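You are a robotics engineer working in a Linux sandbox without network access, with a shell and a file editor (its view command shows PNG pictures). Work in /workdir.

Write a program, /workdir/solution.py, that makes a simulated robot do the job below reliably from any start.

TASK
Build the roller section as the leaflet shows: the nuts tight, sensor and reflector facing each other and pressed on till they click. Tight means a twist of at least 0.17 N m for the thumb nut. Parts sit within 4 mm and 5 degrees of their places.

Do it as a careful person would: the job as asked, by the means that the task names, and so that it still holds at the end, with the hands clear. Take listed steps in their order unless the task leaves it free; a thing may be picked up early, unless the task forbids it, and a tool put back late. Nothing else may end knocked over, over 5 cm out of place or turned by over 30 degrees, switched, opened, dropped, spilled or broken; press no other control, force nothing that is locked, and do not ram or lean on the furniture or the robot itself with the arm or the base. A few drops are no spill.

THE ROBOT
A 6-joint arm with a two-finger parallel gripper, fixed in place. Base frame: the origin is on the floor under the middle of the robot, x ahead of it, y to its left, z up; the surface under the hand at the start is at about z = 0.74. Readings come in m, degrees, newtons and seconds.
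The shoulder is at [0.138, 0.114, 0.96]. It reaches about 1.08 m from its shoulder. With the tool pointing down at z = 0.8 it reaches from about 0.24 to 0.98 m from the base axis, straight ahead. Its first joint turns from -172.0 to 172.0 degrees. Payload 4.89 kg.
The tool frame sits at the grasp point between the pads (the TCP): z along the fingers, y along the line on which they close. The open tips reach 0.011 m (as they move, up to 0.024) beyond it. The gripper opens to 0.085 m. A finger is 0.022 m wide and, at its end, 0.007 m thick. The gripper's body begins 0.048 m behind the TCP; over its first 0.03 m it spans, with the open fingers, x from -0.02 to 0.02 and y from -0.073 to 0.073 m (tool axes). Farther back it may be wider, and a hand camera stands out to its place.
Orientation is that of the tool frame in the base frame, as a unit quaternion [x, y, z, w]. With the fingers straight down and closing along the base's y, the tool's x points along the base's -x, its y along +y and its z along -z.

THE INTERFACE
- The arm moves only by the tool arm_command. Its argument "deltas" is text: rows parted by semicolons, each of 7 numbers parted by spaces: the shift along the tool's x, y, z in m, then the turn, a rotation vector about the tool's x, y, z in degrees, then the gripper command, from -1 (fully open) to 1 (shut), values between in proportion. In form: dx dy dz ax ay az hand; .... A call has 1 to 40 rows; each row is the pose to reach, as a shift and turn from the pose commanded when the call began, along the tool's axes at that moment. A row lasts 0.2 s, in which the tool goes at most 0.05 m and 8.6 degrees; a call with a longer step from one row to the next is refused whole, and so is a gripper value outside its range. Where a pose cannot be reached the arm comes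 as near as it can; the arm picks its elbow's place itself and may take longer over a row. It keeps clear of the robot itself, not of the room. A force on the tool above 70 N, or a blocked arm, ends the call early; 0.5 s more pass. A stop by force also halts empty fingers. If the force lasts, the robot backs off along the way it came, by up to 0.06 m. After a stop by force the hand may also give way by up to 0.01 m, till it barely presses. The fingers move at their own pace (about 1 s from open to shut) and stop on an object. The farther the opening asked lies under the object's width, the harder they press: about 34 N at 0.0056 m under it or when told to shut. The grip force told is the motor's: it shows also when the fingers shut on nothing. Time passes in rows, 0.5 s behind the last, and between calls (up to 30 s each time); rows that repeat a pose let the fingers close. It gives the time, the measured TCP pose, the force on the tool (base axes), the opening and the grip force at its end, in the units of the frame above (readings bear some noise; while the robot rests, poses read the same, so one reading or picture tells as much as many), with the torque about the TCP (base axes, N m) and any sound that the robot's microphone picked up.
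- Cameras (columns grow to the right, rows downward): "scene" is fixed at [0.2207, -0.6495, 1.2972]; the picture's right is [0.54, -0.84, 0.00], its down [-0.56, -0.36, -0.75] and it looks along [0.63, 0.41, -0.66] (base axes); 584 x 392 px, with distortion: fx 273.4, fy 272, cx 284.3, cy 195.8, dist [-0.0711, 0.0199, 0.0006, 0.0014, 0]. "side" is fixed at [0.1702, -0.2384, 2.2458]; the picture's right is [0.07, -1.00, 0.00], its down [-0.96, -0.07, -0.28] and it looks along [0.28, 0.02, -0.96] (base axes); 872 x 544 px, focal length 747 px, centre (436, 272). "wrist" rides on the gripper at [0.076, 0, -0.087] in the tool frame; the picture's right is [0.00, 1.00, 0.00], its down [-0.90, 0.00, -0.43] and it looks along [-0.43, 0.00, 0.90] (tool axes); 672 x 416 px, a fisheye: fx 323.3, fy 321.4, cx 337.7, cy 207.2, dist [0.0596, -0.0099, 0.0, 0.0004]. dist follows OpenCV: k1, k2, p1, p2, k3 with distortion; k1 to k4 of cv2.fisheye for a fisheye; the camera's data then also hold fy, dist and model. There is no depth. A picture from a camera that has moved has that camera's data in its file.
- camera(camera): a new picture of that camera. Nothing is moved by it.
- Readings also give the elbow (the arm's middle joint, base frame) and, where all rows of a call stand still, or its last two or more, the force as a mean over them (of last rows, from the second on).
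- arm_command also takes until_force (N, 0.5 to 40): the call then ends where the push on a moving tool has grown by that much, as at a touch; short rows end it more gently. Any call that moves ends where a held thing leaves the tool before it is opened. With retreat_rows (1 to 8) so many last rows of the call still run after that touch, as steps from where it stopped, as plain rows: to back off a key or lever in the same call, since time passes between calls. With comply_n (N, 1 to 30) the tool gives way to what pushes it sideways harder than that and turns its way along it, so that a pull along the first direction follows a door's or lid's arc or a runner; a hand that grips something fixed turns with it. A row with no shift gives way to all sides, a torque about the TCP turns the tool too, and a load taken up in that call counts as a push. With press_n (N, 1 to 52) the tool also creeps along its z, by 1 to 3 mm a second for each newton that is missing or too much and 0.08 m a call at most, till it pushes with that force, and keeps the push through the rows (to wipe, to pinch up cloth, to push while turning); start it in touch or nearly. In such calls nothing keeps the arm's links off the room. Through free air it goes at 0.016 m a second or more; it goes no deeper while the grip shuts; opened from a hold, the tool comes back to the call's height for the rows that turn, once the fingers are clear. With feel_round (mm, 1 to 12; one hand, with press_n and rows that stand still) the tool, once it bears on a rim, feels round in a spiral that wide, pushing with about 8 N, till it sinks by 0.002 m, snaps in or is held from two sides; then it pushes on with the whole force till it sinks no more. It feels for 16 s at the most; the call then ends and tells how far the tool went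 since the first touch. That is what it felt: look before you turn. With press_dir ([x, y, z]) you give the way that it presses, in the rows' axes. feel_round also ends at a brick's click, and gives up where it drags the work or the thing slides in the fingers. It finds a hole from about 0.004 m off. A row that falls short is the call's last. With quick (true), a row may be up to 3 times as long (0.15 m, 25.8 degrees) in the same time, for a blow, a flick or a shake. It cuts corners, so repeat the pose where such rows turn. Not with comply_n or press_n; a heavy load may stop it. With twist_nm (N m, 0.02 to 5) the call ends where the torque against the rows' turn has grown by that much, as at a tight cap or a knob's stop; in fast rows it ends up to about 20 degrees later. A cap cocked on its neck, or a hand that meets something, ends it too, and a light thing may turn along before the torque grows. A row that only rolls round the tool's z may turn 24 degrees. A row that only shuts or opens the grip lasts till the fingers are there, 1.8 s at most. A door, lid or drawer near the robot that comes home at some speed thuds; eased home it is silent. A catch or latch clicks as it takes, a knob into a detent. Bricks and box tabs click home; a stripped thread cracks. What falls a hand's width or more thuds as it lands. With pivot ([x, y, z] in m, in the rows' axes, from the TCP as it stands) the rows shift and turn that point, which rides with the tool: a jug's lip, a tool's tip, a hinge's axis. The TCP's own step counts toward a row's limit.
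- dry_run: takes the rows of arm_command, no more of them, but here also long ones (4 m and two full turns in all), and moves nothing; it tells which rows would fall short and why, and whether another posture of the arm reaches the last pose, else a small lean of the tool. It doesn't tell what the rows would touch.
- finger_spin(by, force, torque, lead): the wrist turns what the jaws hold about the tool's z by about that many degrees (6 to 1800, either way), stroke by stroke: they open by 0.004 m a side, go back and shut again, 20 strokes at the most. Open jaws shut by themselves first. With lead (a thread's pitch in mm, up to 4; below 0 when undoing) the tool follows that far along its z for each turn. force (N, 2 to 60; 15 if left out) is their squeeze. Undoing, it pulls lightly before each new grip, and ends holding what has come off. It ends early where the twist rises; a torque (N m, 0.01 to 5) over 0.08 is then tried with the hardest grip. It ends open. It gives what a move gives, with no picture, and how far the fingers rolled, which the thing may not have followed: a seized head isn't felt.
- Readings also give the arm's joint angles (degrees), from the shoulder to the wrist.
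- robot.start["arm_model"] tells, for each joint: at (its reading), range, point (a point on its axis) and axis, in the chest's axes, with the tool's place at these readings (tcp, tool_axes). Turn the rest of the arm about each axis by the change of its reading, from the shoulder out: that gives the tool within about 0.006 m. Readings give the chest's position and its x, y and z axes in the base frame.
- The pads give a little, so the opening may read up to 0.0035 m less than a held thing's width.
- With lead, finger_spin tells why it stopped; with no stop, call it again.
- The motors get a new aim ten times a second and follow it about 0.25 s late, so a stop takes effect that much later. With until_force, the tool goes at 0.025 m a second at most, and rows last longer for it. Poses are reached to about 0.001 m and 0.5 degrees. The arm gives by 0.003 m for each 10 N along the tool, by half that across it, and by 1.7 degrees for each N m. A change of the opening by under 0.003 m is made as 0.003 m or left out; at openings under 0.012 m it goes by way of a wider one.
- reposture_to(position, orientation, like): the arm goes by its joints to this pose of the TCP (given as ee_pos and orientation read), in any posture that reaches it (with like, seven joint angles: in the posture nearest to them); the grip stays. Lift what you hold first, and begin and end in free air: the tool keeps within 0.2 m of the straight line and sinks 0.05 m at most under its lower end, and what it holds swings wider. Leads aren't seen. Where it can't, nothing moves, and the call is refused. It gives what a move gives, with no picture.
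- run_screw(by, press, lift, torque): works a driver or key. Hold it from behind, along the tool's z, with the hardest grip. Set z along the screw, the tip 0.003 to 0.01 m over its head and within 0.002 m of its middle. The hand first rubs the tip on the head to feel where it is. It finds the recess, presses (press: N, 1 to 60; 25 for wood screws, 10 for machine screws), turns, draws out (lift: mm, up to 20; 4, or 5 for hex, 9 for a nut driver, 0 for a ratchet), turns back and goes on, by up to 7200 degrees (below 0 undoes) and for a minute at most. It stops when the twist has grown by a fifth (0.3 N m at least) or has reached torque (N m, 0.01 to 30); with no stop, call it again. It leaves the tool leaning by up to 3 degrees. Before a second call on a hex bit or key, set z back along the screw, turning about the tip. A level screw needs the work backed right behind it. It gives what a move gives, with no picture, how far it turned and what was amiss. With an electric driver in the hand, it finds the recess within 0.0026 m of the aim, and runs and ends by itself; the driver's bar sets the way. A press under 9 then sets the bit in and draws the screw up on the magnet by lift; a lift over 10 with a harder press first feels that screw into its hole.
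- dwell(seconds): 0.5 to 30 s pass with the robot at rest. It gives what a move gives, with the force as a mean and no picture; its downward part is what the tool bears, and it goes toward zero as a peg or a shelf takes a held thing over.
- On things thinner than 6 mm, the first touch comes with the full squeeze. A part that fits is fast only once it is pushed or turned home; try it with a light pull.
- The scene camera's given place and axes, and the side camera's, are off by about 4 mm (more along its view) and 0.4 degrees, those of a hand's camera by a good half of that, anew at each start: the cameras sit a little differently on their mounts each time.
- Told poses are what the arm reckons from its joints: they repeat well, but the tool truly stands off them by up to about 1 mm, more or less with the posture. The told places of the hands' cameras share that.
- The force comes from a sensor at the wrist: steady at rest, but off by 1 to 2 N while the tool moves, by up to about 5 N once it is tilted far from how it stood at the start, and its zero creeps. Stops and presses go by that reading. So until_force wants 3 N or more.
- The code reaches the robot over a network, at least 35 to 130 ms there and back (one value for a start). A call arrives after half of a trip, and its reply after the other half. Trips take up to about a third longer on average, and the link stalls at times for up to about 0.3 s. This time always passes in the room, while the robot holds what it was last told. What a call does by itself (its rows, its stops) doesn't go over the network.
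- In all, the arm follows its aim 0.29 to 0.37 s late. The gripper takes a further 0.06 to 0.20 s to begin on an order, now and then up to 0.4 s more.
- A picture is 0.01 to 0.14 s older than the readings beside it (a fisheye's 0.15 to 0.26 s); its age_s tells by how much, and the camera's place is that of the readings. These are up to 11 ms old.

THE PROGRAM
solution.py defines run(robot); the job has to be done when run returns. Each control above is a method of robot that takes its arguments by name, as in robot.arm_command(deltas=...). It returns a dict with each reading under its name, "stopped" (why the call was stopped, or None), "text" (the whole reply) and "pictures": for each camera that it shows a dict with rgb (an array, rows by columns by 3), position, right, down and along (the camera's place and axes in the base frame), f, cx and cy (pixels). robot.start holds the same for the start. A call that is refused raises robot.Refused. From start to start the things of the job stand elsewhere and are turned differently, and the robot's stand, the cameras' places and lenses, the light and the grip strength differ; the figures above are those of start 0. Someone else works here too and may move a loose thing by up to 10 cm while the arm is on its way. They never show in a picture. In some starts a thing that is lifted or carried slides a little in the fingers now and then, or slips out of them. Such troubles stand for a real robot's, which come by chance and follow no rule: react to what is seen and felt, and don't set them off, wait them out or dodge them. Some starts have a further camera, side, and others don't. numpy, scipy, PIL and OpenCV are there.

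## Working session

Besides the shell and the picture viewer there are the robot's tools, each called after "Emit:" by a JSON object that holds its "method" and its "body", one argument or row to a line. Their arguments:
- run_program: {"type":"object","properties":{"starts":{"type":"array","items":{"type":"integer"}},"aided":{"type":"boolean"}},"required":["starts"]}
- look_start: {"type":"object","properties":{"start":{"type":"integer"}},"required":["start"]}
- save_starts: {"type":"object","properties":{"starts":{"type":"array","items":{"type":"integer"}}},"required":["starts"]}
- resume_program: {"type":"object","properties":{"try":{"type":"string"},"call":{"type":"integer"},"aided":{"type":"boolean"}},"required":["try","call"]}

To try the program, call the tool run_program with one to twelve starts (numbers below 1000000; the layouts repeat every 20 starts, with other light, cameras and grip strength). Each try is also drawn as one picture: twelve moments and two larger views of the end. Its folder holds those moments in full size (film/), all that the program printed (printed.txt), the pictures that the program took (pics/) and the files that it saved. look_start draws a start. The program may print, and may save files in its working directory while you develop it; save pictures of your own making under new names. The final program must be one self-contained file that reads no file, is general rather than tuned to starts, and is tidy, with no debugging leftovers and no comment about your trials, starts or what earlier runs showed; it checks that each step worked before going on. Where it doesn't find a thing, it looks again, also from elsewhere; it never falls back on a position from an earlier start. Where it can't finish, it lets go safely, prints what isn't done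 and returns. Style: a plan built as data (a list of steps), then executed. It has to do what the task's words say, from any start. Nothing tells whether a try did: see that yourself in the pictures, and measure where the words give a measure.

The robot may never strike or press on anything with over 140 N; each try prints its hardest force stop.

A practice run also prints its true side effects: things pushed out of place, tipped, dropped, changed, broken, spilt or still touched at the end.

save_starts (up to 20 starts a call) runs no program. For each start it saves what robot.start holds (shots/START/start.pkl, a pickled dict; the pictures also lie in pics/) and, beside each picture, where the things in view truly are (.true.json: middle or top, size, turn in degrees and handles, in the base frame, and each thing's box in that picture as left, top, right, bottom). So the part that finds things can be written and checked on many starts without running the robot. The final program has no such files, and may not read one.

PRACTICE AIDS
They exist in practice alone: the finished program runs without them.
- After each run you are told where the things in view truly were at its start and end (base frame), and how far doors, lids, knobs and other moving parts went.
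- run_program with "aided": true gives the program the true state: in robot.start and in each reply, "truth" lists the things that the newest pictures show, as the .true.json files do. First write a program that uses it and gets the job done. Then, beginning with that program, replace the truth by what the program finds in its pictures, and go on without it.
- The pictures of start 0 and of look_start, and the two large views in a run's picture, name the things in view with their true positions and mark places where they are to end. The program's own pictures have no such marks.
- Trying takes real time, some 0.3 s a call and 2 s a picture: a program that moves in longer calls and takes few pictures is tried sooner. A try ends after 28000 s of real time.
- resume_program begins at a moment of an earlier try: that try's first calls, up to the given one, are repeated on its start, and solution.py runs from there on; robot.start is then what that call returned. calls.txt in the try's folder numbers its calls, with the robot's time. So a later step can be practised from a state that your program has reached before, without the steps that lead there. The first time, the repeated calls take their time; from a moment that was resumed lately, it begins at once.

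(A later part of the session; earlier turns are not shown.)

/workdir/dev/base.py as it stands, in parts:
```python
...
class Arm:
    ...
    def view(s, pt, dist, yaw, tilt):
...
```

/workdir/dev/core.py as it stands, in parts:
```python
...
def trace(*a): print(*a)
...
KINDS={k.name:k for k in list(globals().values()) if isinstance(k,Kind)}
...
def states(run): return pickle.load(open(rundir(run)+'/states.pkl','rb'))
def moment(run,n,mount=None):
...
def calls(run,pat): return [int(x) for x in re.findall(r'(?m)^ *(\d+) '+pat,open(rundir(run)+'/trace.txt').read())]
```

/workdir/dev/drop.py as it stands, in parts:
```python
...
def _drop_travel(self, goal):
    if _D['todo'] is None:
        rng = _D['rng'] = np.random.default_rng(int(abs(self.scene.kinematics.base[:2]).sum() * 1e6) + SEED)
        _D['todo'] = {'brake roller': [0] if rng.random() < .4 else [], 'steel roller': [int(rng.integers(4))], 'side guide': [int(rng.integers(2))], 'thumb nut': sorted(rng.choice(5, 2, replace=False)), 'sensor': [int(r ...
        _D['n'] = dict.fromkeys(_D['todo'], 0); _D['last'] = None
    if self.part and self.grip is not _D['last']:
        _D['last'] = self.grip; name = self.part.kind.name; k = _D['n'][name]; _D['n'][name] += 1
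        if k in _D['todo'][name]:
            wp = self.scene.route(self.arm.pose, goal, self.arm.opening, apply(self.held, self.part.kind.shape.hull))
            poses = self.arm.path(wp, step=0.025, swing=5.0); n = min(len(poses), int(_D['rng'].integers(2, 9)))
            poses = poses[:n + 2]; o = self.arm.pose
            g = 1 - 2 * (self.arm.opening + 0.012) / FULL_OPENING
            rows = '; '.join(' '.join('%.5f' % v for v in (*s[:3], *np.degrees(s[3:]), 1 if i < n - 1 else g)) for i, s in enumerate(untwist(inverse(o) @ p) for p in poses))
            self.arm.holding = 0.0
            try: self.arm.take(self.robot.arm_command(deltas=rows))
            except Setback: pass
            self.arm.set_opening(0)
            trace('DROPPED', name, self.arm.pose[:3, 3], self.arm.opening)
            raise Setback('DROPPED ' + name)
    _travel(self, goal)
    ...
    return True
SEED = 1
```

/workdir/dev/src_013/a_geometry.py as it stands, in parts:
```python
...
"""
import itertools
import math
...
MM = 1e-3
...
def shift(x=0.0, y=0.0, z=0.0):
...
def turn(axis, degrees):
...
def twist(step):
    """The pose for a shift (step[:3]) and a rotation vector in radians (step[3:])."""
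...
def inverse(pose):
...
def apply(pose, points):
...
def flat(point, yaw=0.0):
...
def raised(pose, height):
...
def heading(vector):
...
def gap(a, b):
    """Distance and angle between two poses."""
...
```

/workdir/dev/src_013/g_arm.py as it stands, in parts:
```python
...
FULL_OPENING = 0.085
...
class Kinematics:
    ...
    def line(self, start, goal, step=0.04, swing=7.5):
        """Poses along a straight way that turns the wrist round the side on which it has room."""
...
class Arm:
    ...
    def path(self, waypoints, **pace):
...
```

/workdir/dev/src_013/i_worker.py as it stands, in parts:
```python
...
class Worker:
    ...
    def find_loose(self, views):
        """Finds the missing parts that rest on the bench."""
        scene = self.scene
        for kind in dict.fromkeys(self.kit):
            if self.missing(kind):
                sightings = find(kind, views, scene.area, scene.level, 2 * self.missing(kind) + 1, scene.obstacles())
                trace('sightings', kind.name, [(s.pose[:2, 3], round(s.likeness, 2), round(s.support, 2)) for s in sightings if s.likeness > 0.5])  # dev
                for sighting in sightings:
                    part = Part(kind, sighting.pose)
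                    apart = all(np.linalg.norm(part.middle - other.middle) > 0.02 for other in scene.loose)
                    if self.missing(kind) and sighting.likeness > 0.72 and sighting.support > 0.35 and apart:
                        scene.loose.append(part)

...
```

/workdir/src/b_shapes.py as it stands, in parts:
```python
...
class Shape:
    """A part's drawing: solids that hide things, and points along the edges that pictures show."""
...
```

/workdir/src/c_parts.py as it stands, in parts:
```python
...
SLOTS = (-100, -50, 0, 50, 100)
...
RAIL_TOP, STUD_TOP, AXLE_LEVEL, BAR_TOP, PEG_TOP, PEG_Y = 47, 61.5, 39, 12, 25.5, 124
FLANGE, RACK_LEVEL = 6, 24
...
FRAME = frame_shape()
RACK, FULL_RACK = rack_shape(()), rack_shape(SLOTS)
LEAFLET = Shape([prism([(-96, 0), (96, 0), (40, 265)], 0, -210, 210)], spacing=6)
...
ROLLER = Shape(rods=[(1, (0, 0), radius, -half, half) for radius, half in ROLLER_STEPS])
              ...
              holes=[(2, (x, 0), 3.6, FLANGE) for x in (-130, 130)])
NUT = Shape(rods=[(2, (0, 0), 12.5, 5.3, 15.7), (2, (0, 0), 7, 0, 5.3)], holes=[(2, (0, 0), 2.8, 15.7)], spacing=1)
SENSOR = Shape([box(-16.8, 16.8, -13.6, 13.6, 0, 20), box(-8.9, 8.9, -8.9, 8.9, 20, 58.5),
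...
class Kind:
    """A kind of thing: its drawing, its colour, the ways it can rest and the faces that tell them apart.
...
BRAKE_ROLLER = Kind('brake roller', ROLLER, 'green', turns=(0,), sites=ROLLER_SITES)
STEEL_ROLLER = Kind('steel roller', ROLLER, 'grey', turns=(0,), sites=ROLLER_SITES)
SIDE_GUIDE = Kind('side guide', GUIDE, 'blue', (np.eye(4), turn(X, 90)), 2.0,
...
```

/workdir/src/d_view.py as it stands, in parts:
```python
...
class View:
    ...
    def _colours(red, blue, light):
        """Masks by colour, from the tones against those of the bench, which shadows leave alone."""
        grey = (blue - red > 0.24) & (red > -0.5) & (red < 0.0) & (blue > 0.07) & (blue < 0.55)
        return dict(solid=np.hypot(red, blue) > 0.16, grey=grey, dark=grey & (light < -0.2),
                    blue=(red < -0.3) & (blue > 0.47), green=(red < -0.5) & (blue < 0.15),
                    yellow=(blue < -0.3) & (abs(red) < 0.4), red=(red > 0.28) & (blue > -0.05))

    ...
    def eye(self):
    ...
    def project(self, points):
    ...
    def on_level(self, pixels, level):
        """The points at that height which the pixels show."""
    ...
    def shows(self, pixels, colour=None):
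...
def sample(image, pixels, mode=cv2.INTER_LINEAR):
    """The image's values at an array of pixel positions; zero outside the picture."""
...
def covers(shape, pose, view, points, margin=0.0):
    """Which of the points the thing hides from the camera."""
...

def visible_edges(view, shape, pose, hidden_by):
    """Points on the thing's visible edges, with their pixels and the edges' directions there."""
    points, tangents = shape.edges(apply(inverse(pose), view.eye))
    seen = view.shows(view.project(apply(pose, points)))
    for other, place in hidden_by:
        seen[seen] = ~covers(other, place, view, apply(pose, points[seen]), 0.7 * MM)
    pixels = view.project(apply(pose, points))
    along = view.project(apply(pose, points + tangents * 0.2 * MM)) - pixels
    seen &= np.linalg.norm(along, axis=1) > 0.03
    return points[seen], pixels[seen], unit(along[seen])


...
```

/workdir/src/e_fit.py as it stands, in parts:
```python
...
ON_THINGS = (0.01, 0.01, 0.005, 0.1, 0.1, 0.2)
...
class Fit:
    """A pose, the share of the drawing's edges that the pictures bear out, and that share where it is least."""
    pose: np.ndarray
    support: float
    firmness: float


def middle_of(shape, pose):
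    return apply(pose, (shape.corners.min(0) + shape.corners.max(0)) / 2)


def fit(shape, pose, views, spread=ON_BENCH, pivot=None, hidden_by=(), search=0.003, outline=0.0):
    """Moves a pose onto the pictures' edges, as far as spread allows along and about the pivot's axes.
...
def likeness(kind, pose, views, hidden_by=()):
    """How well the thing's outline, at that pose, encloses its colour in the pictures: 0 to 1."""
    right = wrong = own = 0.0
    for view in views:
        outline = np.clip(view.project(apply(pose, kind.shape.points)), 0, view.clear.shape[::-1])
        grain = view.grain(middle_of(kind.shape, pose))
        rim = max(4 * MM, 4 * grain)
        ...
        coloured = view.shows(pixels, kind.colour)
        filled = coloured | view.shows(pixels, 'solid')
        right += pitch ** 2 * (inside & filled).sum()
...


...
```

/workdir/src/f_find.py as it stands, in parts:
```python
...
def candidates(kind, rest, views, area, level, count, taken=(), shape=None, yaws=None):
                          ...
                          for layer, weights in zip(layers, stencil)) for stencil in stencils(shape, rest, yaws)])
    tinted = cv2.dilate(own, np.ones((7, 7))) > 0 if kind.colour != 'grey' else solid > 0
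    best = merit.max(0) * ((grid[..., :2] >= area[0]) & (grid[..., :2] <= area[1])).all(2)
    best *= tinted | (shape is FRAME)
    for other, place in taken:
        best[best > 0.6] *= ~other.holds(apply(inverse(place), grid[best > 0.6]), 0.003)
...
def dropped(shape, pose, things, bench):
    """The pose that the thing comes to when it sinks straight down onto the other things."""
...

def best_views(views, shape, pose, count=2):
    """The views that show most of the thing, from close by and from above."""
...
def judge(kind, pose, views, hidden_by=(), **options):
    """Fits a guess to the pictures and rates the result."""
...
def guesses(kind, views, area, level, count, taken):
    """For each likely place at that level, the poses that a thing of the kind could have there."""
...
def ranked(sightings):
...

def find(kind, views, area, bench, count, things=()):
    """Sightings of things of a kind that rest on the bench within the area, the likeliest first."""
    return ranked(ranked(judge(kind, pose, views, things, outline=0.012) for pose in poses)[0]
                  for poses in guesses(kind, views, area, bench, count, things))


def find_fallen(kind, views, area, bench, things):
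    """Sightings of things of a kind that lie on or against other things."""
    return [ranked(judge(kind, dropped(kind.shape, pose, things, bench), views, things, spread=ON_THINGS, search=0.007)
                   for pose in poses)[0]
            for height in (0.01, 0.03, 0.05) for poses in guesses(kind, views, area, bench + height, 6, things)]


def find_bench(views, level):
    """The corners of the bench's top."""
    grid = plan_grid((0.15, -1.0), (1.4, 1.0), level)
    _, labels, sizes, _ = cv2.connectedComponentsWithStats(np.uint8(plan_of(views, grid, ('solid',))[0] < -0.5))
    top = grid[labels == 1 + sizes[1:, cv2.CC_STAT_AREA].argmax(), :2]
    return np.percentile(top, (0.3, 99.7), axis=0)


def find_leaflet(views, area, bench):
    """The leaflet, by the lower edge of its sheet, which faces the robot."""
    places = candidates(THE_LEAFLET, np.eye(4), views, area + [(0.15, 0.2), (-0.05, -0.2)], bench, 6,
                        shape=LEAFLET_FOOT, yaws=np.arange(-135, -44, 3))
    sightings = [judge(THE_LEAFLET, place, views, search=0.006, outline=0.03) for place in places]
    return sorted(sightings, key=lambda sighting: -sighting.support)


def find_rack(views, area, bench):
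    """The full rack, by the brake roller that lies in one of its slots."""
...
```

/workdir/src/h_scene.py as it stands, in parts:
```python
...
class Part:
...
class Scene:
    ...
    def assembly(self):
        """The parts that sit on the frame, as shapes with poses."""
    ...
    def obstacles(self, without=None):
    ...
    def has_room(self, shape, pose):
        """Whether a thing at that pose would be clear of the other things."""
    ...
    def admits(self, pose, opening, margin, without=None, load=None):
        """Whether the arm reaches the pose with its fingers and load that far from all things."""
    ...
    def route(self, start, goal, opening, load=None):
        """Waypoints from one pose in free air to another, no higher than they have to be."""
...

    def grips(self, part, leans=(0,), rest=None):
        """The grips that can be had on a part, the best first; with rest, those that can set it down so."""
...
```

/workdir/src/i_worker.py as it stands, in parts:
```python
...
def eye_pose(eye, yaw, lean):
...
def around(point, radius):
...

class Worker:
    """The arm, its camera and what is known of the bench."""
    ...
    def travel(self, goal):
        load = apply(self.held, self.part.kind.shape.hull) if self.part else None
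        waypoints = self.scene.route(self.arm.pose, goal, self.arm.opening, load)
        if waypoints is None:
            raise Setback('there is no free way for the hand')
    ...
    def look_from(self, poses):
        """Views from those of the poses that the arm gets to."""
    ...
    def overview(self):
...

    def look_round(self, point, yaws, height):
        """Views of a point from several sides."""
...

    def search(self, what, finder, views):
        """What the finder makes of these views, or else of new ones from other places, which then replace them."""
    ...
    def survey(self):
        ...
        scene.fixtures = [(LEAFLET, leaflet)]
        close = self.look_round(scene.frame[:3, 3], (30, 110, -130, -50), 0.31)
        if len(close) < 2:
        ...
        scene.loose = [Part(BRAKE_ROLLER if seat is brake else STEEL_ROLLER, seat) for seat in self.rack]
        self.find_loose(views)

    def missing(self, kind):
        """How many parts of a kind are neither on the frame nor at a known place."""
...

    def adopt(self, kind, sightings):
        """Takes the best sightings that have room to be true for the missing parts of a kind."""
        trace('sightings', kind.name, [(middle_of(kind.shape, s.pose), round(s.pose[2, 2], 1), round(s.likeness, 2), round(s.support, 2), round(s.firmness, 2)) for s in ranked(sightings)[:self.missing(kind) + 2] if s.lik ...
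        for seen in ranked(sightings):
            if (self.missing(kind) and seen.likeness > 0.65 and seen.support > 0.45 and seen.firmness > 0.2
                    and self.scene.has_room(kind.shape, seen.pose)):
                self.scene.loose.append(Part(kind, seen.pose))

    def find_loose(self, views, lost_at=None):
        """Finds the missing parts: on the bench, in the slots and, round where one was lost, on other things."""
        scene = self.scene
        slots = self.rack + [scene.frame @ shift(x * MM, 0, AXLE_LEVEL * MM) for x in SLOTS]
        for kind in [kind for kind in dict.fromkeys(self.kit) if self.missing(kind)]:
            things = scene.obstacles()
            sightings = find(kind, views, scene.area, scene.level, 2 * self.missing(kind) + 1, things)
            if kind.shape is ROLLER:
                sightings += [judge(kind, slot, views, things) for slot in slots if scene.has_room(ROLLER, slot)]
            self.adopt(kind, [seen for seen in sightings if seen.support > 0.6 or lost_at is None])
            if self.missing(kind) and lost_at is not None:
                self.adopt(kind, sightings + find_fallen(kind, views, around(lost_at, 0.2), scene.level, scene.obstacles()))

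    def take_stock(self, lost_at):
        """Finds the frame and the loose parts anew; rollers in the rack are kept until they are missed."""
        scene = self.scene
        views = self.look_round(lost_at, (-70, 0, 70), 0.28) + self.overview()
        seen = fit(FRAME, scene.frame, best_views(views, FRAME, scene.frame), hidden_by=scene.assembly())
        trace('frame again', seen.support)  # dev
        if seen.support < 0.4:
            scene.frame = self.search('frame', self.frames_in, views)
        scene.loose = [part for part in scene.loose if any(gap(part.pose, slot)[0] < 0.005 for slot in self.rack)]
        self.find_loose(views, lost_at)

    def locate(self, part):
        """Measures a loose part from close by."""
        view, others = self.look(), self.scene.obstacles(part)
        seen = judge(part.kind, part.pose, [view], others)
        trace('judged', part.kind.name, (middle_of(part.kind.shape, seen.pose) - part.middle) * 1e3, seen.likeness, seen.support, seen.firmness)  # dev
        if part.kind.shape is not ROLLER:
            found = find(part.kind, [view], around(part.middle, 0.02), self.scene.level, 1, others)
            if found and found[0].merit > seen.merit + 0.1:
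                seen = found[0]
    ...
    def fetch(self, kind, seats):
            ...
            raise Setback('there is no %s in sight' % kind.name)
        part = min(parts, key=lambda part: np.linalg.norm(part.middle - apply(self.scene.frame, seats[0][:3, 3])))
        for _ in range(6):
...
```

View /workdir/v/a.png

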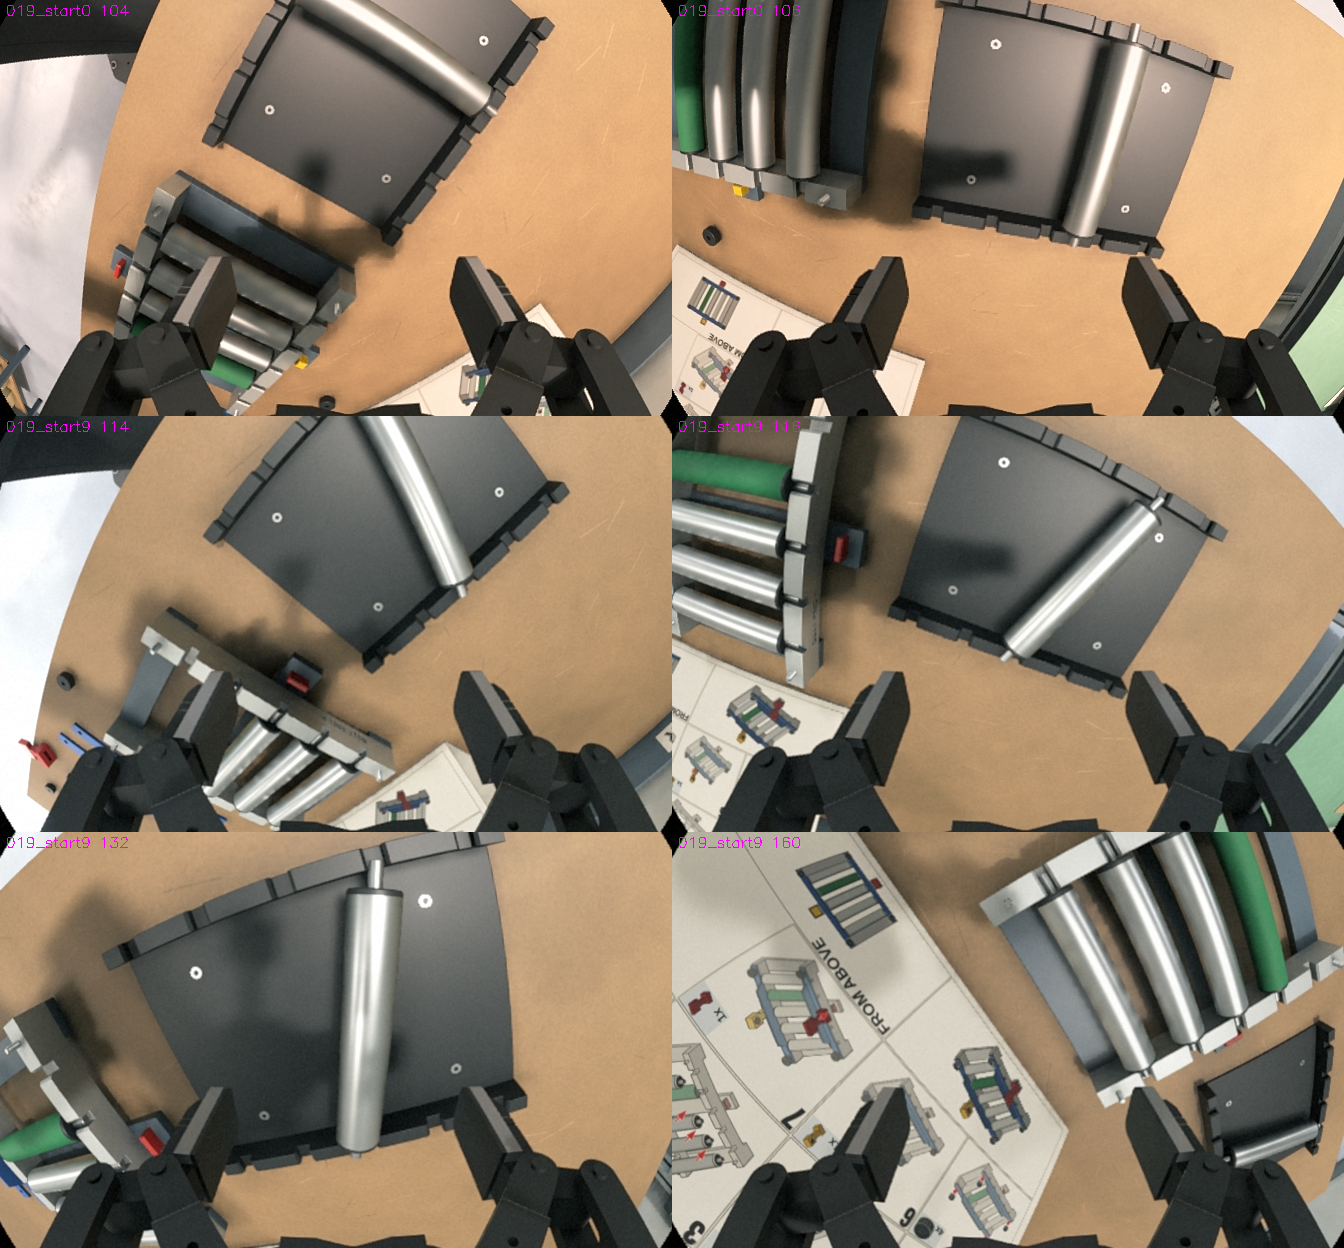

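```bash
cd /workdir; sed -n '/STEP thumb nut 3/,/STEP thumb nut 4/p' runs/019_start0/trace.txt | grep -v "STEP\|frame \|sightings [^t]\|until_force\|shut" | cut -c1-230; for s in 2 9 13; do echo == $s; grep -A6 "DROPPED thumb nut \[\|slipped" runs/019_start$s/trace.txt | grep "DROPPED thumb nut \[\|sightings th\|slipped" | cut -c1-230; done
```

```text
309 judged thumb nut [0.6131 0.4674 0.0294] 0.98 0.783 0.782
309 grip thumb nut 0.000345 0 0.025 [0.6752 -0.6153 0.7664]
313 between thumb nut [0.1619 0.047 0.025] 0.000799 0.955 0.674 0.585
316    >  {} t 763.8 [0.6719, -0.4474, 0.8657] F (0.7 -0.5 -0.6) T (0.08 0.12 -0.03) o 0 (stopped in row 10: the held thing left the tool; the commanded pose is now the measured one)
316 SETBACK the part slipped out of the fingers
336 sightings thumb nut (([0.5028 -0.6248 0.7478] 1 0.97 0.82 0.82) ([0.601 -0.4353 0.7525] 0 0.95 0.62 0.59))
338 judged thumb nut [0.0026 0.2054 0.0375] 0.763 0.686 0.695
338 grip thumb nut 9.84e-05 0 0.025 [0.6027 -0.4365 0.7689]
346 between thumb nut [-0.0865 0.0916 0.1122] 0.515 0.97 0.547 0.506
350 DROPPED thumb nut [0.5995 -0.4439 0.8031] 0
350 SETBACK DROPPED thumb nut
370 sightings thumb nut (([0.5027 -0.625 0.7477] 1 0.98 0.79 0.76) ([0.5734 -0.4328 0.7479] 1 0.99 0.75 0.71))
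372 judged thumb nut [0.111 -0.1176 0.0101] 0.961 0.79 0.786
372 grip thumb nut 0.000487 0 0.025 [0.5735 -0.4329 0.7664]
383 between thumb nut [0.1435 0.1243 0.0435] 0.000457 0.952 0.7 0.611
386    >  {} t 922.3 [0.6001, -0.314, 0.8662] F (0.9 -1.5 -0.6) T (0.24 0.13 -0.03) o 0.0365 (heard: thud)
387 DROPPED thumb nut [0.6001 -0.314 0.8662] 0
387 SETBACK DROPPED thumb nut
407 sightings thumb nut (([0.5687 -0.3563 0.7478] 1 0.99 0.82 0.81) ([0.503 -0.625 0.7478] 1 0.97 0.81 0.78))
409 judged thumb nut [-1.21 1.063 -0.0129] 0.939 0.751 0.752
409 grip thumb nut 0.000582 0 0.025 [0.5675 -0.3553 0.7664]
413 between thumb nut [-0.86 1.59 -0.03] 0.000472 0.939 0.597 0.556
417 held thumb nut [0.4745 0.4433 0.0602 0.1349 -0.3361 -0] 0.445 0.358 [-1.64 0.73 3.76 -0.17 7.5 0] 0.615 0.44 SLID
417    true thumb nut [-2.11 0 -0.95] tilt 179 mine [-1.62 0.73 3.76]
420 touch thumb nut [0.06 0.15 -3.75]
423    >  {'press_n': 8, 'feel_round': 4} t 1011.4 [0.6595, -0.0283, 0.8188] F (0.8 -1 1.2) T (0.14 0.23 -0.02) o 0.0245 (the tool went since the first touch: [-0.0014, -0.0012, 0.0] stopped in row 2: it sank and bears again, or i
424    >  {'press_n': 1} t 1012.9 [0.66, -0.028, 0.8188] F (1.1 -0.9 2.6) T (0.16 0.22 -0.02) o 0.0245 ()
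427 NOT TAKEN
429 held thumb nut [-0.3673 0.0197 -0.0163 -0.0598 1.133 0.0003] 0.604 0.392 [-0.3673 0.0197 -0.0163 -0.0598 1.133 0.0003] 0.604 0.392 
429    true thumb nut [-0.71 -0.75 -3.99] tilt 180 mine [-0.36 0.0201 -0.0145]
435 touch thumb nut [-0.25 -0.02 -4.4]
438    >  {'press_n': 8, 'feel_round': 4} t 1041.8 [0.6588, -0.0287, 0.819] F (0 -0.9 0.2) T (0.16 0.16 -0.02) o 0.0245 (the tool went since the first touch: [-0.0006, -0.0012, 0.0001] stopped in row 2: it sank and bears again, or
439    >  {'press_n': 1} t 1043.3 [0.6588, -0.0286, 0.819] F (0.4 -0.9 2.5) T (0.14 0.18 -0.02) o 0.0245 ()
442 NOT TAKEN
444 held thumb nut [-0.2636 0.0332 -0.0651 0.0932 1.49 -0.0012] 0.622 0.445 [-0.2636 0.0332 -0.0651 0.0932 1.49 -0.0012] 0.622 0.445 
444    true thumb nut [-0.42 -0.96 -4.37] tilt 180 mine [-0.2541 0.0326 -0.0621]
447 touch thumb nut [0.24 -0.3 -3.9]
450    >  {'press_n': 8, 'feel_round': 4} t 1069.0 [0.6583, -0.029, 0.819] F (0.8 -1.7 0.9) T (0.2 0.14 -0.01) o 0.0245 (the tool went since the first touch: [-0.0005, -0.0016, 0.0001] stopped in row 2: it sank and bears again, or
451    >  {'press_n': 1} t 1070.5 [0.6583, -0.0288, 0.819] F (0.5 -1.4 2.9) T (0.19 0.13 -0.01) o 0.0245 ()
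454 NOT TAKEN
454 SETBACK the thumb nut does not go onto its seat
457 held thumb nut [0.6831 -0.048 -0.0175 0.1228 0.7125 -0.0013] 0.601 0.356 [0.6831 -0.048 -0.0175 0.1228 0.7125 -0.0013] 0.601 0.356 
457    true thumb nut [-0.32 -1.25 -3.91] tilt 180 mine [0.6876 -0.0488 -0.0158]
459 put down [0.56 0.02 -4.1]
481 sightings thumb nut (([0.502 -0.6247 0.7478] 1 0.95 0.76 0.69) ([0.5679 -0.3552 0.748] -1 0.96 0.62 0.58))
483 judged thumb nut [-1.063 -0.1154 0.0444] 0.811 0.641 0.625
483 grip thumb nut 30 0 0.025 [0.5797 -0.3553 0.7682]
493 between thumb nut [-1.162 0.7013 -0.0272] 0.00141 0.794 0.454 0.369
497 held thumb nut [-0.0003 -0.3181 0.0098 0.0433 -1.08 -0.025] 0.429 0.296 [3.01 0.27 -5.81 -0.19 126.3 0.13] 0.592 0.396 SLID
497    true thumb nut [0.4492 0.5441 -0.2021] tilt 90 mine [4.03 0.27 -5.74]
499 put down [0.25 0.26 6.96]
503 judged thumb nut [-0.1091 0.7219 -0.0011] 0.277 0.114 0.111
503 found [3.6 -10.36 0.01] [0 1 -0] 0.641 0.66
505 judged thumb nut [0.081 -0.0953 0.0116] 0.599 0.721 0.68
505 SETBACK the thumb nut is no longer where it was
== 2
366 DROPPED thumb nut [0.6736 -0.2228 0.8662] 0
386 sightings thumb nut (([0.7044 -0.4017 0.7478] 1 0.98 0.79 0.75) ([0.8561 -0.5633 0.7478] 1 0.96 0.81 0.8) ([0.7055 -0.5217 0.7478] 1 0.98 0.74 0.69) ([0.6119 -0.3678 0.7477] 1 0.99 0.69 0.65))
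470 DROPPED thumb nut [0.6977 -0.4385 0.817] 0
490 sightings thumb nut (([0.7528 -0.4827 0.7478] 1 0.99 0.78 0.79))
== 9
368 DROPPED thumb nut [0.6086 -0.3064 0.8426] 0
388 sightings thumb nut (([0.5753 -0.317 0.7478] 1 0.99 0.85 0.85) ([0.3959 -0.543 0.7478] 1 0.98 0.81 0.81))
398 DROPPED thumb nut [0.6751 -0.1909 0.8403] 0
551 SETBACK the part slipped out of the fingers
== 13
349 SETBACK the part slipped out of the fingers
369 sightings thumb nut (([0.8975 -0.5074 0.7478] 1 0.94 0.81 0.81) ([0.6384 -0.5514 0.7479] 1 0.94 0.76 0.75) ([0.8468 -0.5973 0.7478] 1 0.95 0.71 0.67))
369 sightings thumb nut (([0.8975 -0.5074 0.7478] 1 0.94 0.81 0.81) ([0.6384 -0.5514 0.7479] 1 0.94 0.76 0.75) ([0.8468 -0.5973 0.7478] 1 0.95 0.71 0.67))
410 DROPPED thumb nut [0.8136 -0.4453 0.818] 0
428 sightings thumb nut (([0.8468 -0.5968 0.7478] 1 0.99 0.78 0.78) ([0.8709 -0.4862 0.7478] 1 0.97 0.76 0.71))
428 sightings thumb nut (([0.8468 -0.5968 0.7478] 1 0.99 0.78 0.78) ([0.8709 -0.4862 0.7478] 1 0.97 0.76 0.71) ([0.8485 -0.5931 0.7525] -0 0.84 0.38 0.3))
455 DROPPED thumb nut [0.6069 -0.2358 0.86] 0
```

```bash
cd /workdir/runs/019_start0; python3 ../../dev/mont.py /workdir/v/a.png 4 1.5 sk_338_locate.jpg:572,270,772,470 sk_346_between.jpg:572,430,772,630 sk_409_locate.jpg:572,270,772,470 sk_413_between.jpg:572,430,772,630 sk_417_held.jpg:572,430,772,630 sk_483_locate.jpg:572,270,772,470 sk_493_between.jpg:572,430,772,630 sk_497_held.jpg:572,430,772,630 sk_503_locate.jpg:572,270,772,470 sk_505_locate.jpg:572,270,772,470 sk_372_locate.jpg:572,270,772,470 sk_383_between.jpg:572,430,772,630
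```

```text
(no output)
```

View /workdir/v/a.png

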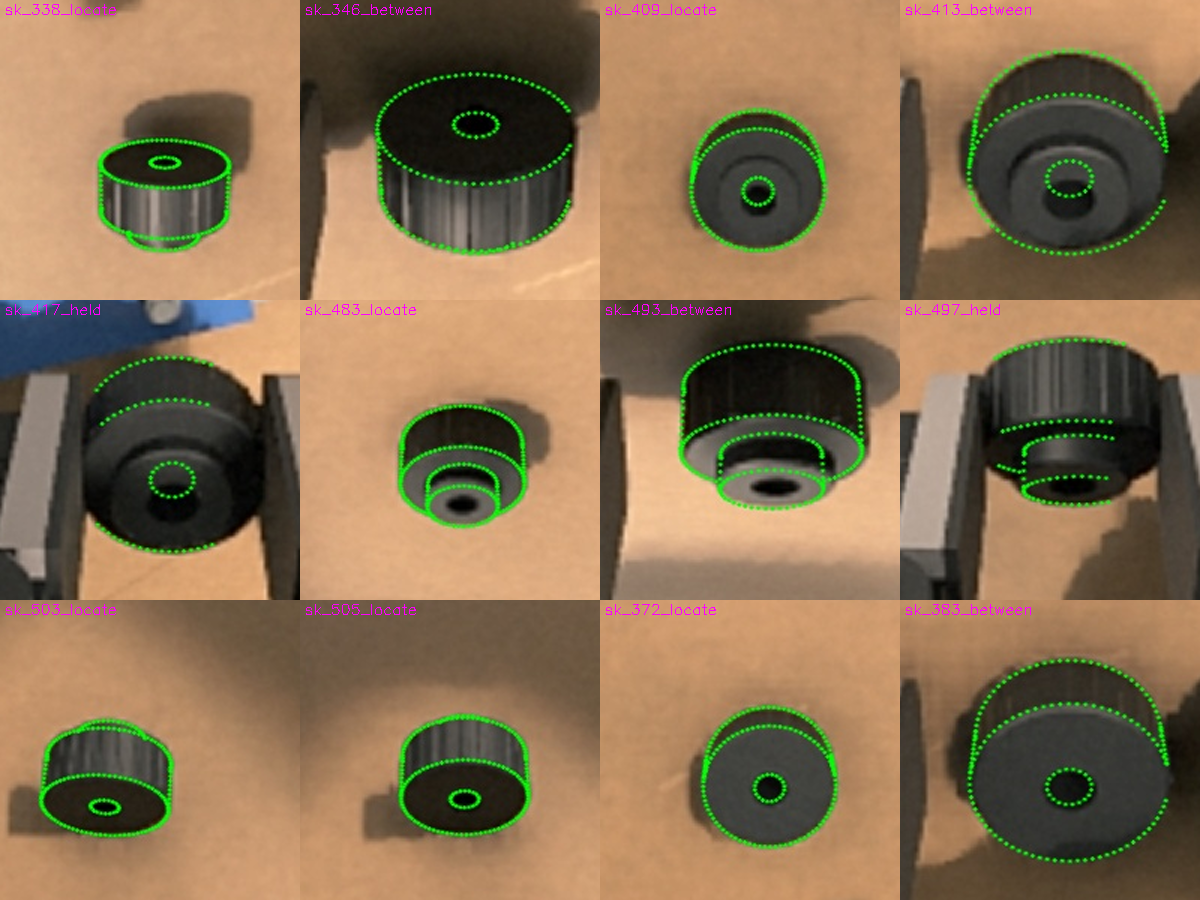

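```bash
cd /workdir/dev; export OMP_NUM_THREADS=1; cat > t_steel.py <<'E'
from core import *
def light(v):
    logs = np.log(cv2.GaussianBlur(v.rgb.astype(np.float32), (0, 0), 1.0) + 8); return logs.mean(2)-v.bench_colour[2]
K=Kind('x',ROLLER,'steel')
for run in sorted(os.path.basename(d) for d in glob.glob('../runs/01[679]*')):
    out=[]; rack=None
    ns=calls(run,'judged steel'); ns=ns[:3:2]+calls(run,'between steel')[2:3]+calls(run,'seated steel')[1:2]
    for n in ns:
        v,sc,s=moment(run,n); L=light(v)
        p=s['tool']@s['held'] if n not in calls(run,'judged steel') else min([q.pose for q in sc.loose if q.kind is STEEL_ROLLER],key=lambda q:np.linalg.norm(q[:2,3]-s['tool'][:2,3]))
        if n in calls(run,'seated steel'): p=min([sc.frame@shift(x*MM,0,.039) for x in SLOTS],key=lambda q:np.linalg.norm(q[:2,3]-s['tool'][:2,3]))
        others=[t for t in sc.obstacles() if t[0] is not ROLLER or gap(t[1],p)[0]>.01]
        r=[]
        for th in (-0.75,-0.6,-0.45,-0.3):
            v.colours['steel']=v.colours['grey']&(L>th); r.append(likeness(K,p,[v],others))
        out.append('%d'%n+'['+' '.join('%.2f'%x for x in r)+']')
    n=calls(run,'judged steel')[2]; v,sc,s=moment(run,n); L=light(v); R=s['fixtures'][1]
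    px=v.project(apply(R,np.mgrid[-.11:.11:.004,-.07:.07:.004,.004:.005].reshape(3,-1).T)); ok=v.shows(px)
    for sh,po in sc.obstacles():
        if sh is ROLLER: ok&=~covers(sh,po,v,v.on_level(px,.744),.003)
    print(run,' '.join(out),'floor',np.percentile(sample(L,px[ok]),[10,50,90]).round(2))
E
python3 t_steel.py
```

```text
016_start10 45[0.87 0.89 0.90 0.92] 85[0.91 0.93 0.94 0.95] 90[0.92 0.93 0.94 0.96] 83[0.98 0.98 0.98 0.98] floor [-1.86 -1.01 -0.18]
016_start11 39[0.92 0.92 0.95 0.96] 72[0.92 0.93 0.94 0.95] 76[0.92 0.93 0.94 0.95] 70[0.99 0.99 0.99 0.99] floor [-1.87 -1.   -0.16]
016_start18 38[0.91 0.93 0.94 0.95] 71[0.89 0.92 0.93 0.95] 77[0.91 0.92 0.94 0.95] 69[0.98 0.98 0.99 1.00] floor [-1.13 -0.71 -0.14]
016_start5 39[0.91 0.92 0.94 0.96] 82[0.93 0.94 0.95 0.97] 86[0.93 0.94 0.96 0.97] 96[0.99 0.99 0.99 0.99] floor [-1.71 -0.72 -0.3 ]
017_start10 44[0.87 0.88 0.90 0.92] 78[0.92 0.93 0.95 0.96] 88[0.91 0.93 0.94 0.95] 76[0.98 0.99 0.99 0.99] floor [-1.94 -1.1  -0.26]
017_start3 38[0.93 0.94 0.96 0.98] 73[0.93 0.95 0.96 0.98] 83[0.93 0.95 0.96 0.97] 71[0.99 0.99 0.99 0.99] floor [-1.6  -1.1  -0.38]
017_start6 38[0.93 0.95 0.96 0.99] 72[0.93 0.95 0.96 0.98] 76[0.91 0.93 0.95 0.96] 70[0.99 0.99 0.99 0.99] floor [-1.31 -0.87 -0.4 ]
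017_start7 40[0.89 0.91 0.93 0.94] 73[0.92 0.94 0.95 0.96] 81[0.93 0.95 0.96 0.97] 71[0.99 0.99 0.99 0.99] floor [-1.99 -1.03 -0.27]
019_start0 42[0.87 0.88 0.90 0.91] 76[0.93 0.93 0.94 0.96] 80[0.93 0.94 0.95 0.96] 74[0.99 0.99 0.99 0.99] floor [-1.92 -1.16 -0.19]
019_start13 45[0.90 0.91 0.93 0.94] 79[0.93 0.94 0.95 0.97] 83[0.92 0.93 0.94 0.96] 77[0.99 0.99 0.99 0.99] floor [-1.97 -1.11 -0.27]
019_start2 74[0.90 0.92 0.93 0.95] 122[0.93 0.94 0.96 0.98] 126[0.92 0.93 0.95 0.96] 143[0.99 0.99 0.99 0.99] floor [-1.95 -0.95 -0.34]
019_start9 38[0.92 0.93 0.95 0.96] 83[0.93 0.94 0.95 0.96] 90[0.92 0.93 0.94 0.95] 81[0.99 0.99 0.99 0.99] floor [-1.26 -0.78 -0.22]
```

```bash
cd /workdir; python3 - <<'E'
def sub(p,*pairs):
    s=open(p).read()
    for a,b in pairs:
        assert a in s,(p,a)
        s=s.replace(a,b)
    open(p,'w').write(s)
def between(p,a,b,new):
    s=open(p).read(); i=s.index(a); j=s.index(b,i); open(p,'w').write(s[:i]+new+s[j:])
sub('src/a_geometry.py',('import itertools','import copy\nimport itertools'))
sub('src/c_parts.py',("Kind('steel roller', ROLLER, 'grey'","Kind('steel roller', ROLLER, 'steel'"),
 ("NUT = Shape(rods=[(2, (0, 0), 12.5, 5.3, 15.7), (2, (0, 0), 7, 0, 5.3)], holes=[(2, (0, 0), 2.8, 15.7)], spacing=1)",
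  "NUT = Shape(rods=[(2, (0, 0), 12.5, 5.3, 15.7), (2, (0, 0), 7.7, 0.2, 5.3)],\n            holes=[(2, (0, 0), 2.9, level) for level in (0.2, 15.7)], spacing=1)"))
sub('src/d_view.py',("grey=grey, dark=grey & (light < -0.2),","grey=grey, steel=grey & (light > -0.4),\n                    dark=grey & (light < -0.2), black=light < -1.0,"),
 ('''def visible_edges(''','''def without(view, things):
    """The view with what it shows of those things left out."""
    rows, columns = view.clear.shape
    pixels = np.dstack(np.meshgrid(np.arange(0.5, columns, 2), np.arange(0.5, rows, 2)))
    shown = np.zeros(pixels.shape[:2], np.uint8)
    for shape, pose in things:
        ends = view.on_level(pixels, apply(pose, shape.corners)[:, 2].min())
        shown |= covers(shape, pose, view, ends.reshape(-1, 3), 2 * MM).reshape(shown.shape)
    rest = copy.copy(view)
    rest.clear = view.clear & (cv2.resize(shown, (columns, rows)) == 0)
    return rest


def visible_edges('''))
sub('src/e_fit.py',("filled = coloured | view.shows(pixels, 'solid')","filled = coloured | view.shows(pixels, 'solid') | view.shows(pixels, 'black')"))
sub('src/f_find.py',("""    tinted = cv2.dilate(own, np.ones((7, 7))) > 0 if kind.colour != 'grey' else solid > 0
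""",""),("    best *= tinted | (shape is FRAME)\n","    best *= (cv2.dilate(own, np.ones((7, 7))) > 0) | (shape is FRAME)\n"),
 ("def best_views(views, shape, pose, count=2):","def best_views(views, shape, pose, count=3):"))
between('src/f_find.py','def find(kind','def find_bench','''def find(kind, views, area, bench, count, things=()):
    """Sightings of things of a kind that rest on the bench within the area, the likeliest first."""
    return ranked(ranked(judge(kind, pose, views, things, outline=0.012) for pose in poses)[0]
                  for poses in guesses(kind, views, area, bench, count, things))


def find_fallen(kind, views, area, bench, count, things):
    """Sightings of things of a kind that lie on or against other things, the likeliest first."""
    alike = [thing for thing in things if thing[0] is LEAFLET or (kind is STEEL_ROLLER and thing[0] is not RACK)]
    masked, sightings = [without(view, alike) for view in views], []
    for height in (0.008, 0.025, 0.045):
        for poses in guesses(kind, masked, area, bench + height, count, things):
            rests = [dropped(kind.shape, pose, things, bench) for pose in poses]
            sightings += ranked(judge(kind, rest, views, things, spread=ON_THINGS, search=0.007)
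                                for rest, pose in zip(rests, poses)
                                if middle_of(kind.shape, rest)[2] > middle_of(kind.shape, pose)[2] - height + 0.002)[:1]
    return ranked(sightings)


def polish(kind, seen, views, things):
    """The best sighting that can be had by starting from poses all round one of a fallen thing."""
    for _ in range(2):
        middle = shift(*middle_of(kind.shape, seen.pose))
        nudges = [twist(step) for step in np.vstack([np.eye(6), -np.eye(6)]) * np.repeat((0.006, 0.05), 3)]
        seen = ranked([seen] + [judge(kind, middle @ nudge @ inverse(middle) @ seen.pose, views, things,
                                      spread=ON_THINGS) for nudge in nudges])[0]
    return seen


''')
between('src/i_worker.py','    def look_round(','    def search(','''    def look_round(self, point, yaws, height, aside=0.3):
        """Views of a point from several sides, leaning towards the robot where that is too far."""
        poses = []
        for yaw in yaws:
            tries = (flat(point, heading(point)) @ turn(Y, -lean) @ turn(Z, yaw)
                     @ eye_pose((-aside * height, 0, height), 0, 0) for lean in (0, 15, -15, 30, 40))
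            poses += itertools.islice((pose for pose in tries if self.scene.admits(pose, FULL_OPENING, 0.02)), 1)
        return self.look_from(poses)

''')
sub('src/i_worker.py',("(30, 110, -130, -50), 0.31)","(30, 110, -130, -50), 0.31, 0.16)"),
 ("        self.find_loose(views)\n","""        for kind in dict.fromkeys(self.kit):
            if self.missing(kind):
                self.adopt(kind, find(kind, views, scene.area, scene.level, self.missing(kind) + 2, scene.obstacles()))
"""),
 ("""        waypoints = self.scene.route(self.arm.pose, goal, self.arm.opening, load)
""","""        waypoints = (self.scene.low_route if self.part else self.scene.route)(self.arm.pose, goal, self.arm.opening, load)
"""),
 ("part = min(parts, key=lambda part: np.linalg.norm(part.middle - apply(self.scene.frame, seats[0][:3, 3])))",
  "goal = apply(self.scene.frame, seats[0][:3, 3])\n        part = min(parts, key=lambda part: np.linalg.norm(part.middle - goal) - 20 * part.middle[2])"))
between('src/i_worker.py','    def adopt(','    def locate(','''    def adopt(self, kind, sightings):
        """Takes the best sightings that have room to be true for the missing parts of a kind."""
        trace('sightings', kind.name, [(middle_of(kind.shape, s.pose), round(s.pose[2, 2], 1), round(s.likeness, 2), round(s.support, 2), round(s.firmness, 2)) for s in ranked(sightings)[:self.missing(kind) + 1]])  # dev
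        for seen in ranked(sightings):
            if self.missing(kind) and seen.sure and self.scene.has_room(kind.shape, seen.pose):
                self.scene.loose.append(Part(kind, seen.pose))

    def leads(self, kind, views, area, near, count):
        """Sightings of a kind: on the bench in one area, on other things in another, and in empty slots."""
        scene, things = self.scene, self.scene.obstacles()
        sightings = find(kind, views, area, scene.level, count, things)
        fallen = find_fallen(kind, views, near, scene.level, count, things)
        sightings += [polish(kind, seen, views, things) for seen in fallen[:1]] + fallen[1:]
        slots = self.rack + [scene.frame @ shift(x * MM, 0, AXLE_LEVEL * MM) for x in SLOTS]
        sightings += [judge(kind, slot, views, things) for slot in slots
                      if kind.shape is ROLLER and inside(slot[:3, 3], area) and scene.has_room(ROLLER, slot)]
        return ranked(seen for seen in sightings if seen.likeness > 0.4 and scene.has_room(kind.shape, seen.pose))

    def take_stock(self, lost_at):
        """Sees what is still where it was, and looks closely at whatever could be a missing part."""
        scene = self.scene
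        views = self.look_round(lost_at, (-80, 0, 80), 0.28) + self.overview()
        seen = fit(FRAME, scene.frame, best_views(views, FRAME, scene.frame), hidden_by=scene.assembly())
        trace('frame again', seen.support)  # dev
        if seen.support < 0.4:
            scene.frame = self.search('frame', self.frames_in, views)
        sightings = [(part, judge(part.kind, part.pose, views, scene.obstacles(part))) for part in scene.loose]
        trace('kept', [(p.kind.name, s.likeness, s.support, s.firmness) for p, s in sightings if not (s.sure and gap(s.pose, p.pose)[0] < 0.004)])  # dev
        scene.loose = [part for part, seen in sightings if seen.sure and gap(seen.pose, part.pose)[0] < 0.004]
        for kind in [kind for kind in dict.fromkeys(self.kit) if self.missing(kind)]:
            visited, count = [], self.missing(kind) + 2
            leads = self.leads(kind, views, scene.area, around(lost_at, 0.25), count)
            trace('leads', kind.name, [(middle_of(kind.shape, s.pose), round(s.pose[2, 2], 1), round(s.likeness, 2), round(s.support, 2), round(s.firmness, 2)) for s in leads[:4]])  # dev
            for point in (middle_of(kind.shape, lead.pose) for lead in leads):
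                if self.missing(kind) and len(visited) < count and not any(inside(point, area) for area in visited):
                    visited.append(around(point, 0.02))
                    close = self.look_round(point, (-100, 0, 100), 0.2)
                    self.adopt(kind, self.leads(kind, close + views, visited[-1], visited[-1], 2))

''')
sub('src/i_worker.py',('''class Worker:''','''def inside(point, area):
    return bool(((point[:2] >= area[0]) & (point[:2] <= area[1])).all())


class Worker:'''))
sub('src/f_find.py',('''    support: float
    firmness: float

''','''    support: float
    firmness: float

    @property
    def sure(self):
        return self.likeness > 0.65 and self.support > 0.45 and self.firmness > 0.3

'''))
sub('src/h_scene.py',('''    def grips(self''','''    def low_route(self, start, goal, opening, load):
        """A route that keeps the load low over the bench for as long as the way is free."""
        level = self.kinematics.line(start, raised(goal, start[2, 3] - goal[2, 3]), 0.02)
        free = list(itertools.takewhile(lambda pose: self.admits(pose, opening, 0.011, load=load), level))[:-2]
        rest = self.route(free[-1], goal, opening, load) if free else None
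        return [free[-1]] + rest if rest else self.route(start, goal, opening, load)

    def grips(self'''))
sub('dev/drop.py',("self.scene.route(","self.scene.low_route("),("SEED = 1","SEED = 2"),("'steel roller': [int(rng.integers(4))]","'steel roller': sorted(rng.choice(5, 2, replace=False))"),("integers(2, 9)","integers(1, 8)"))
E
cd dev; export OMP_NUM_THREADS=1; cat > t_lead.py <<'E'
from core import *
import time
def worker_at(run,n0,n1):
    S=states(run); ns=[n for n in sorted(S) if n0<n<=n1]; vs=[moment(run,n)[0] for n in ns]; _,sc,s=moment(run,ns[0])
    w=Worker.__new__(Worker); w.scene=sc; w.rack=[s['fixtures'][1]@shift(x*MM,0,RACK_LEVEL*MM) for x in SLOTS]
    return w,vs,s
def show(kind,L): return ' | '.join('%s %.1f l%.2f s%.2f f%.2f'%(middle_of(kind.shape,s.pose),s.pose[2,2],s.likeness,s.support,s.firmness) for s in L[:4])
if __name__=='__main__':
  for a in sys.argv[1:]:
    run,n0,n1,k=a.split(':'); kind=[v for n,v in KINDS.items() if n.startswith(k)][0]
    w,vs,s=worker_at(run,int(n0),int(n1)); t0=time.time()
    L=w.leads(kind,vs,w.scene.area,around(s['tool'][:3,3],.25),3); print(a,len(vs),'%.0fs'%(time.time()-t0),show(kind,L))
E
python3 t_lead.py 019_start0:100:120:steel 019_start0:153:171:steel 019_start0:387:407:thumb & python3 t_lead.py 019_start9:110:130:steel 019_start9:132:152:steel 019_start9:152:172:steel; wait
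```

```text
019_start0:100:120:steel 9 14s [0.5771 0.1918 0.7718] 1.0 l0.89 s0.65 f0.64 | [0.5765 0.1927 0.7693] 1.0 l0.89 s0.63 f0.52 | [0.5684 0.1829 0.7769] 1.0 l0.86 s0.36 f0.28 | [0.5786 0.1976 0.7686] 1.0 l0.89 s0.27 f0.23
019_start0:153:171:steel 9 10s [0.5774 0.2149 0.7644] 1.0 l0.78 s0.48 f0.46 | [0.5795 0.2658 0.7643] 1.0 l0.87 s0.37 f0.19 | [0.577  0.1148 0.7644] 1.0 l0.67 s0.12 f0.08 | [ 0.5621 -0.2555  0.779 ] 1.0 l0.53 s0.06 f0.03
019_start0:387:407:thumb 9 7s [ 0.5688 -0.3562  0.7476] 1.0 l0.98 s0.73 f0.67 | [ 0.6389 -0.1073  0.813 ] 0.9 l0.75 s0.44 f0.36 | [ 0.566  -0.355   0.7525] 0.0 l0.77 s0.36 f0.35 | [ 0.6389 -0.173   0.8086] 0.9 l0.65 s0.34 f0.31
019_start9:110:130:steel 9 13s [0.5307 0.2778 0.7693] 1.0 l0.86 s0.61 f0.39 | [0.5267 0.278  0.7718] 1.0 l0.85 s0.59 f0.33 | [0.5332 0.2848 0.7697] 0.9 l0.91 s0.47 f0.46 | [0.516  0.2461 0.7749] 1.0 l0.90 s0.26 f0.16
019_start9:132:152:steel 9 13s [0.5329 0.285  0.7694] 1.0 l0.91 s0.65 f0.60 | [0.5329 0.285  0.7693] 1.0 l0.91 s0.65 f0.59 | [0.5326 0.2853 0.7683] 1.0 l0.91 s0.63 f0.46 | [0.542  0.2842 0.755 ] 1.0 l0.89 s0.32 f0.24
019_start9:152:172:steel 9 12s [0.5405 0.2914 0.755 ] 1.0 l0.88 s0.35 f0.34 | [0.5289 0.2652 0.7644] 1.0 l0.84 s0.28 f0.27 | [0.5294 0.3134 0.7643] 1.0 l0.81 s0.24 f0.21 | [0.5279 0.2153 0.7644] 1.0 l0.85 s0.14 f0.09
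```

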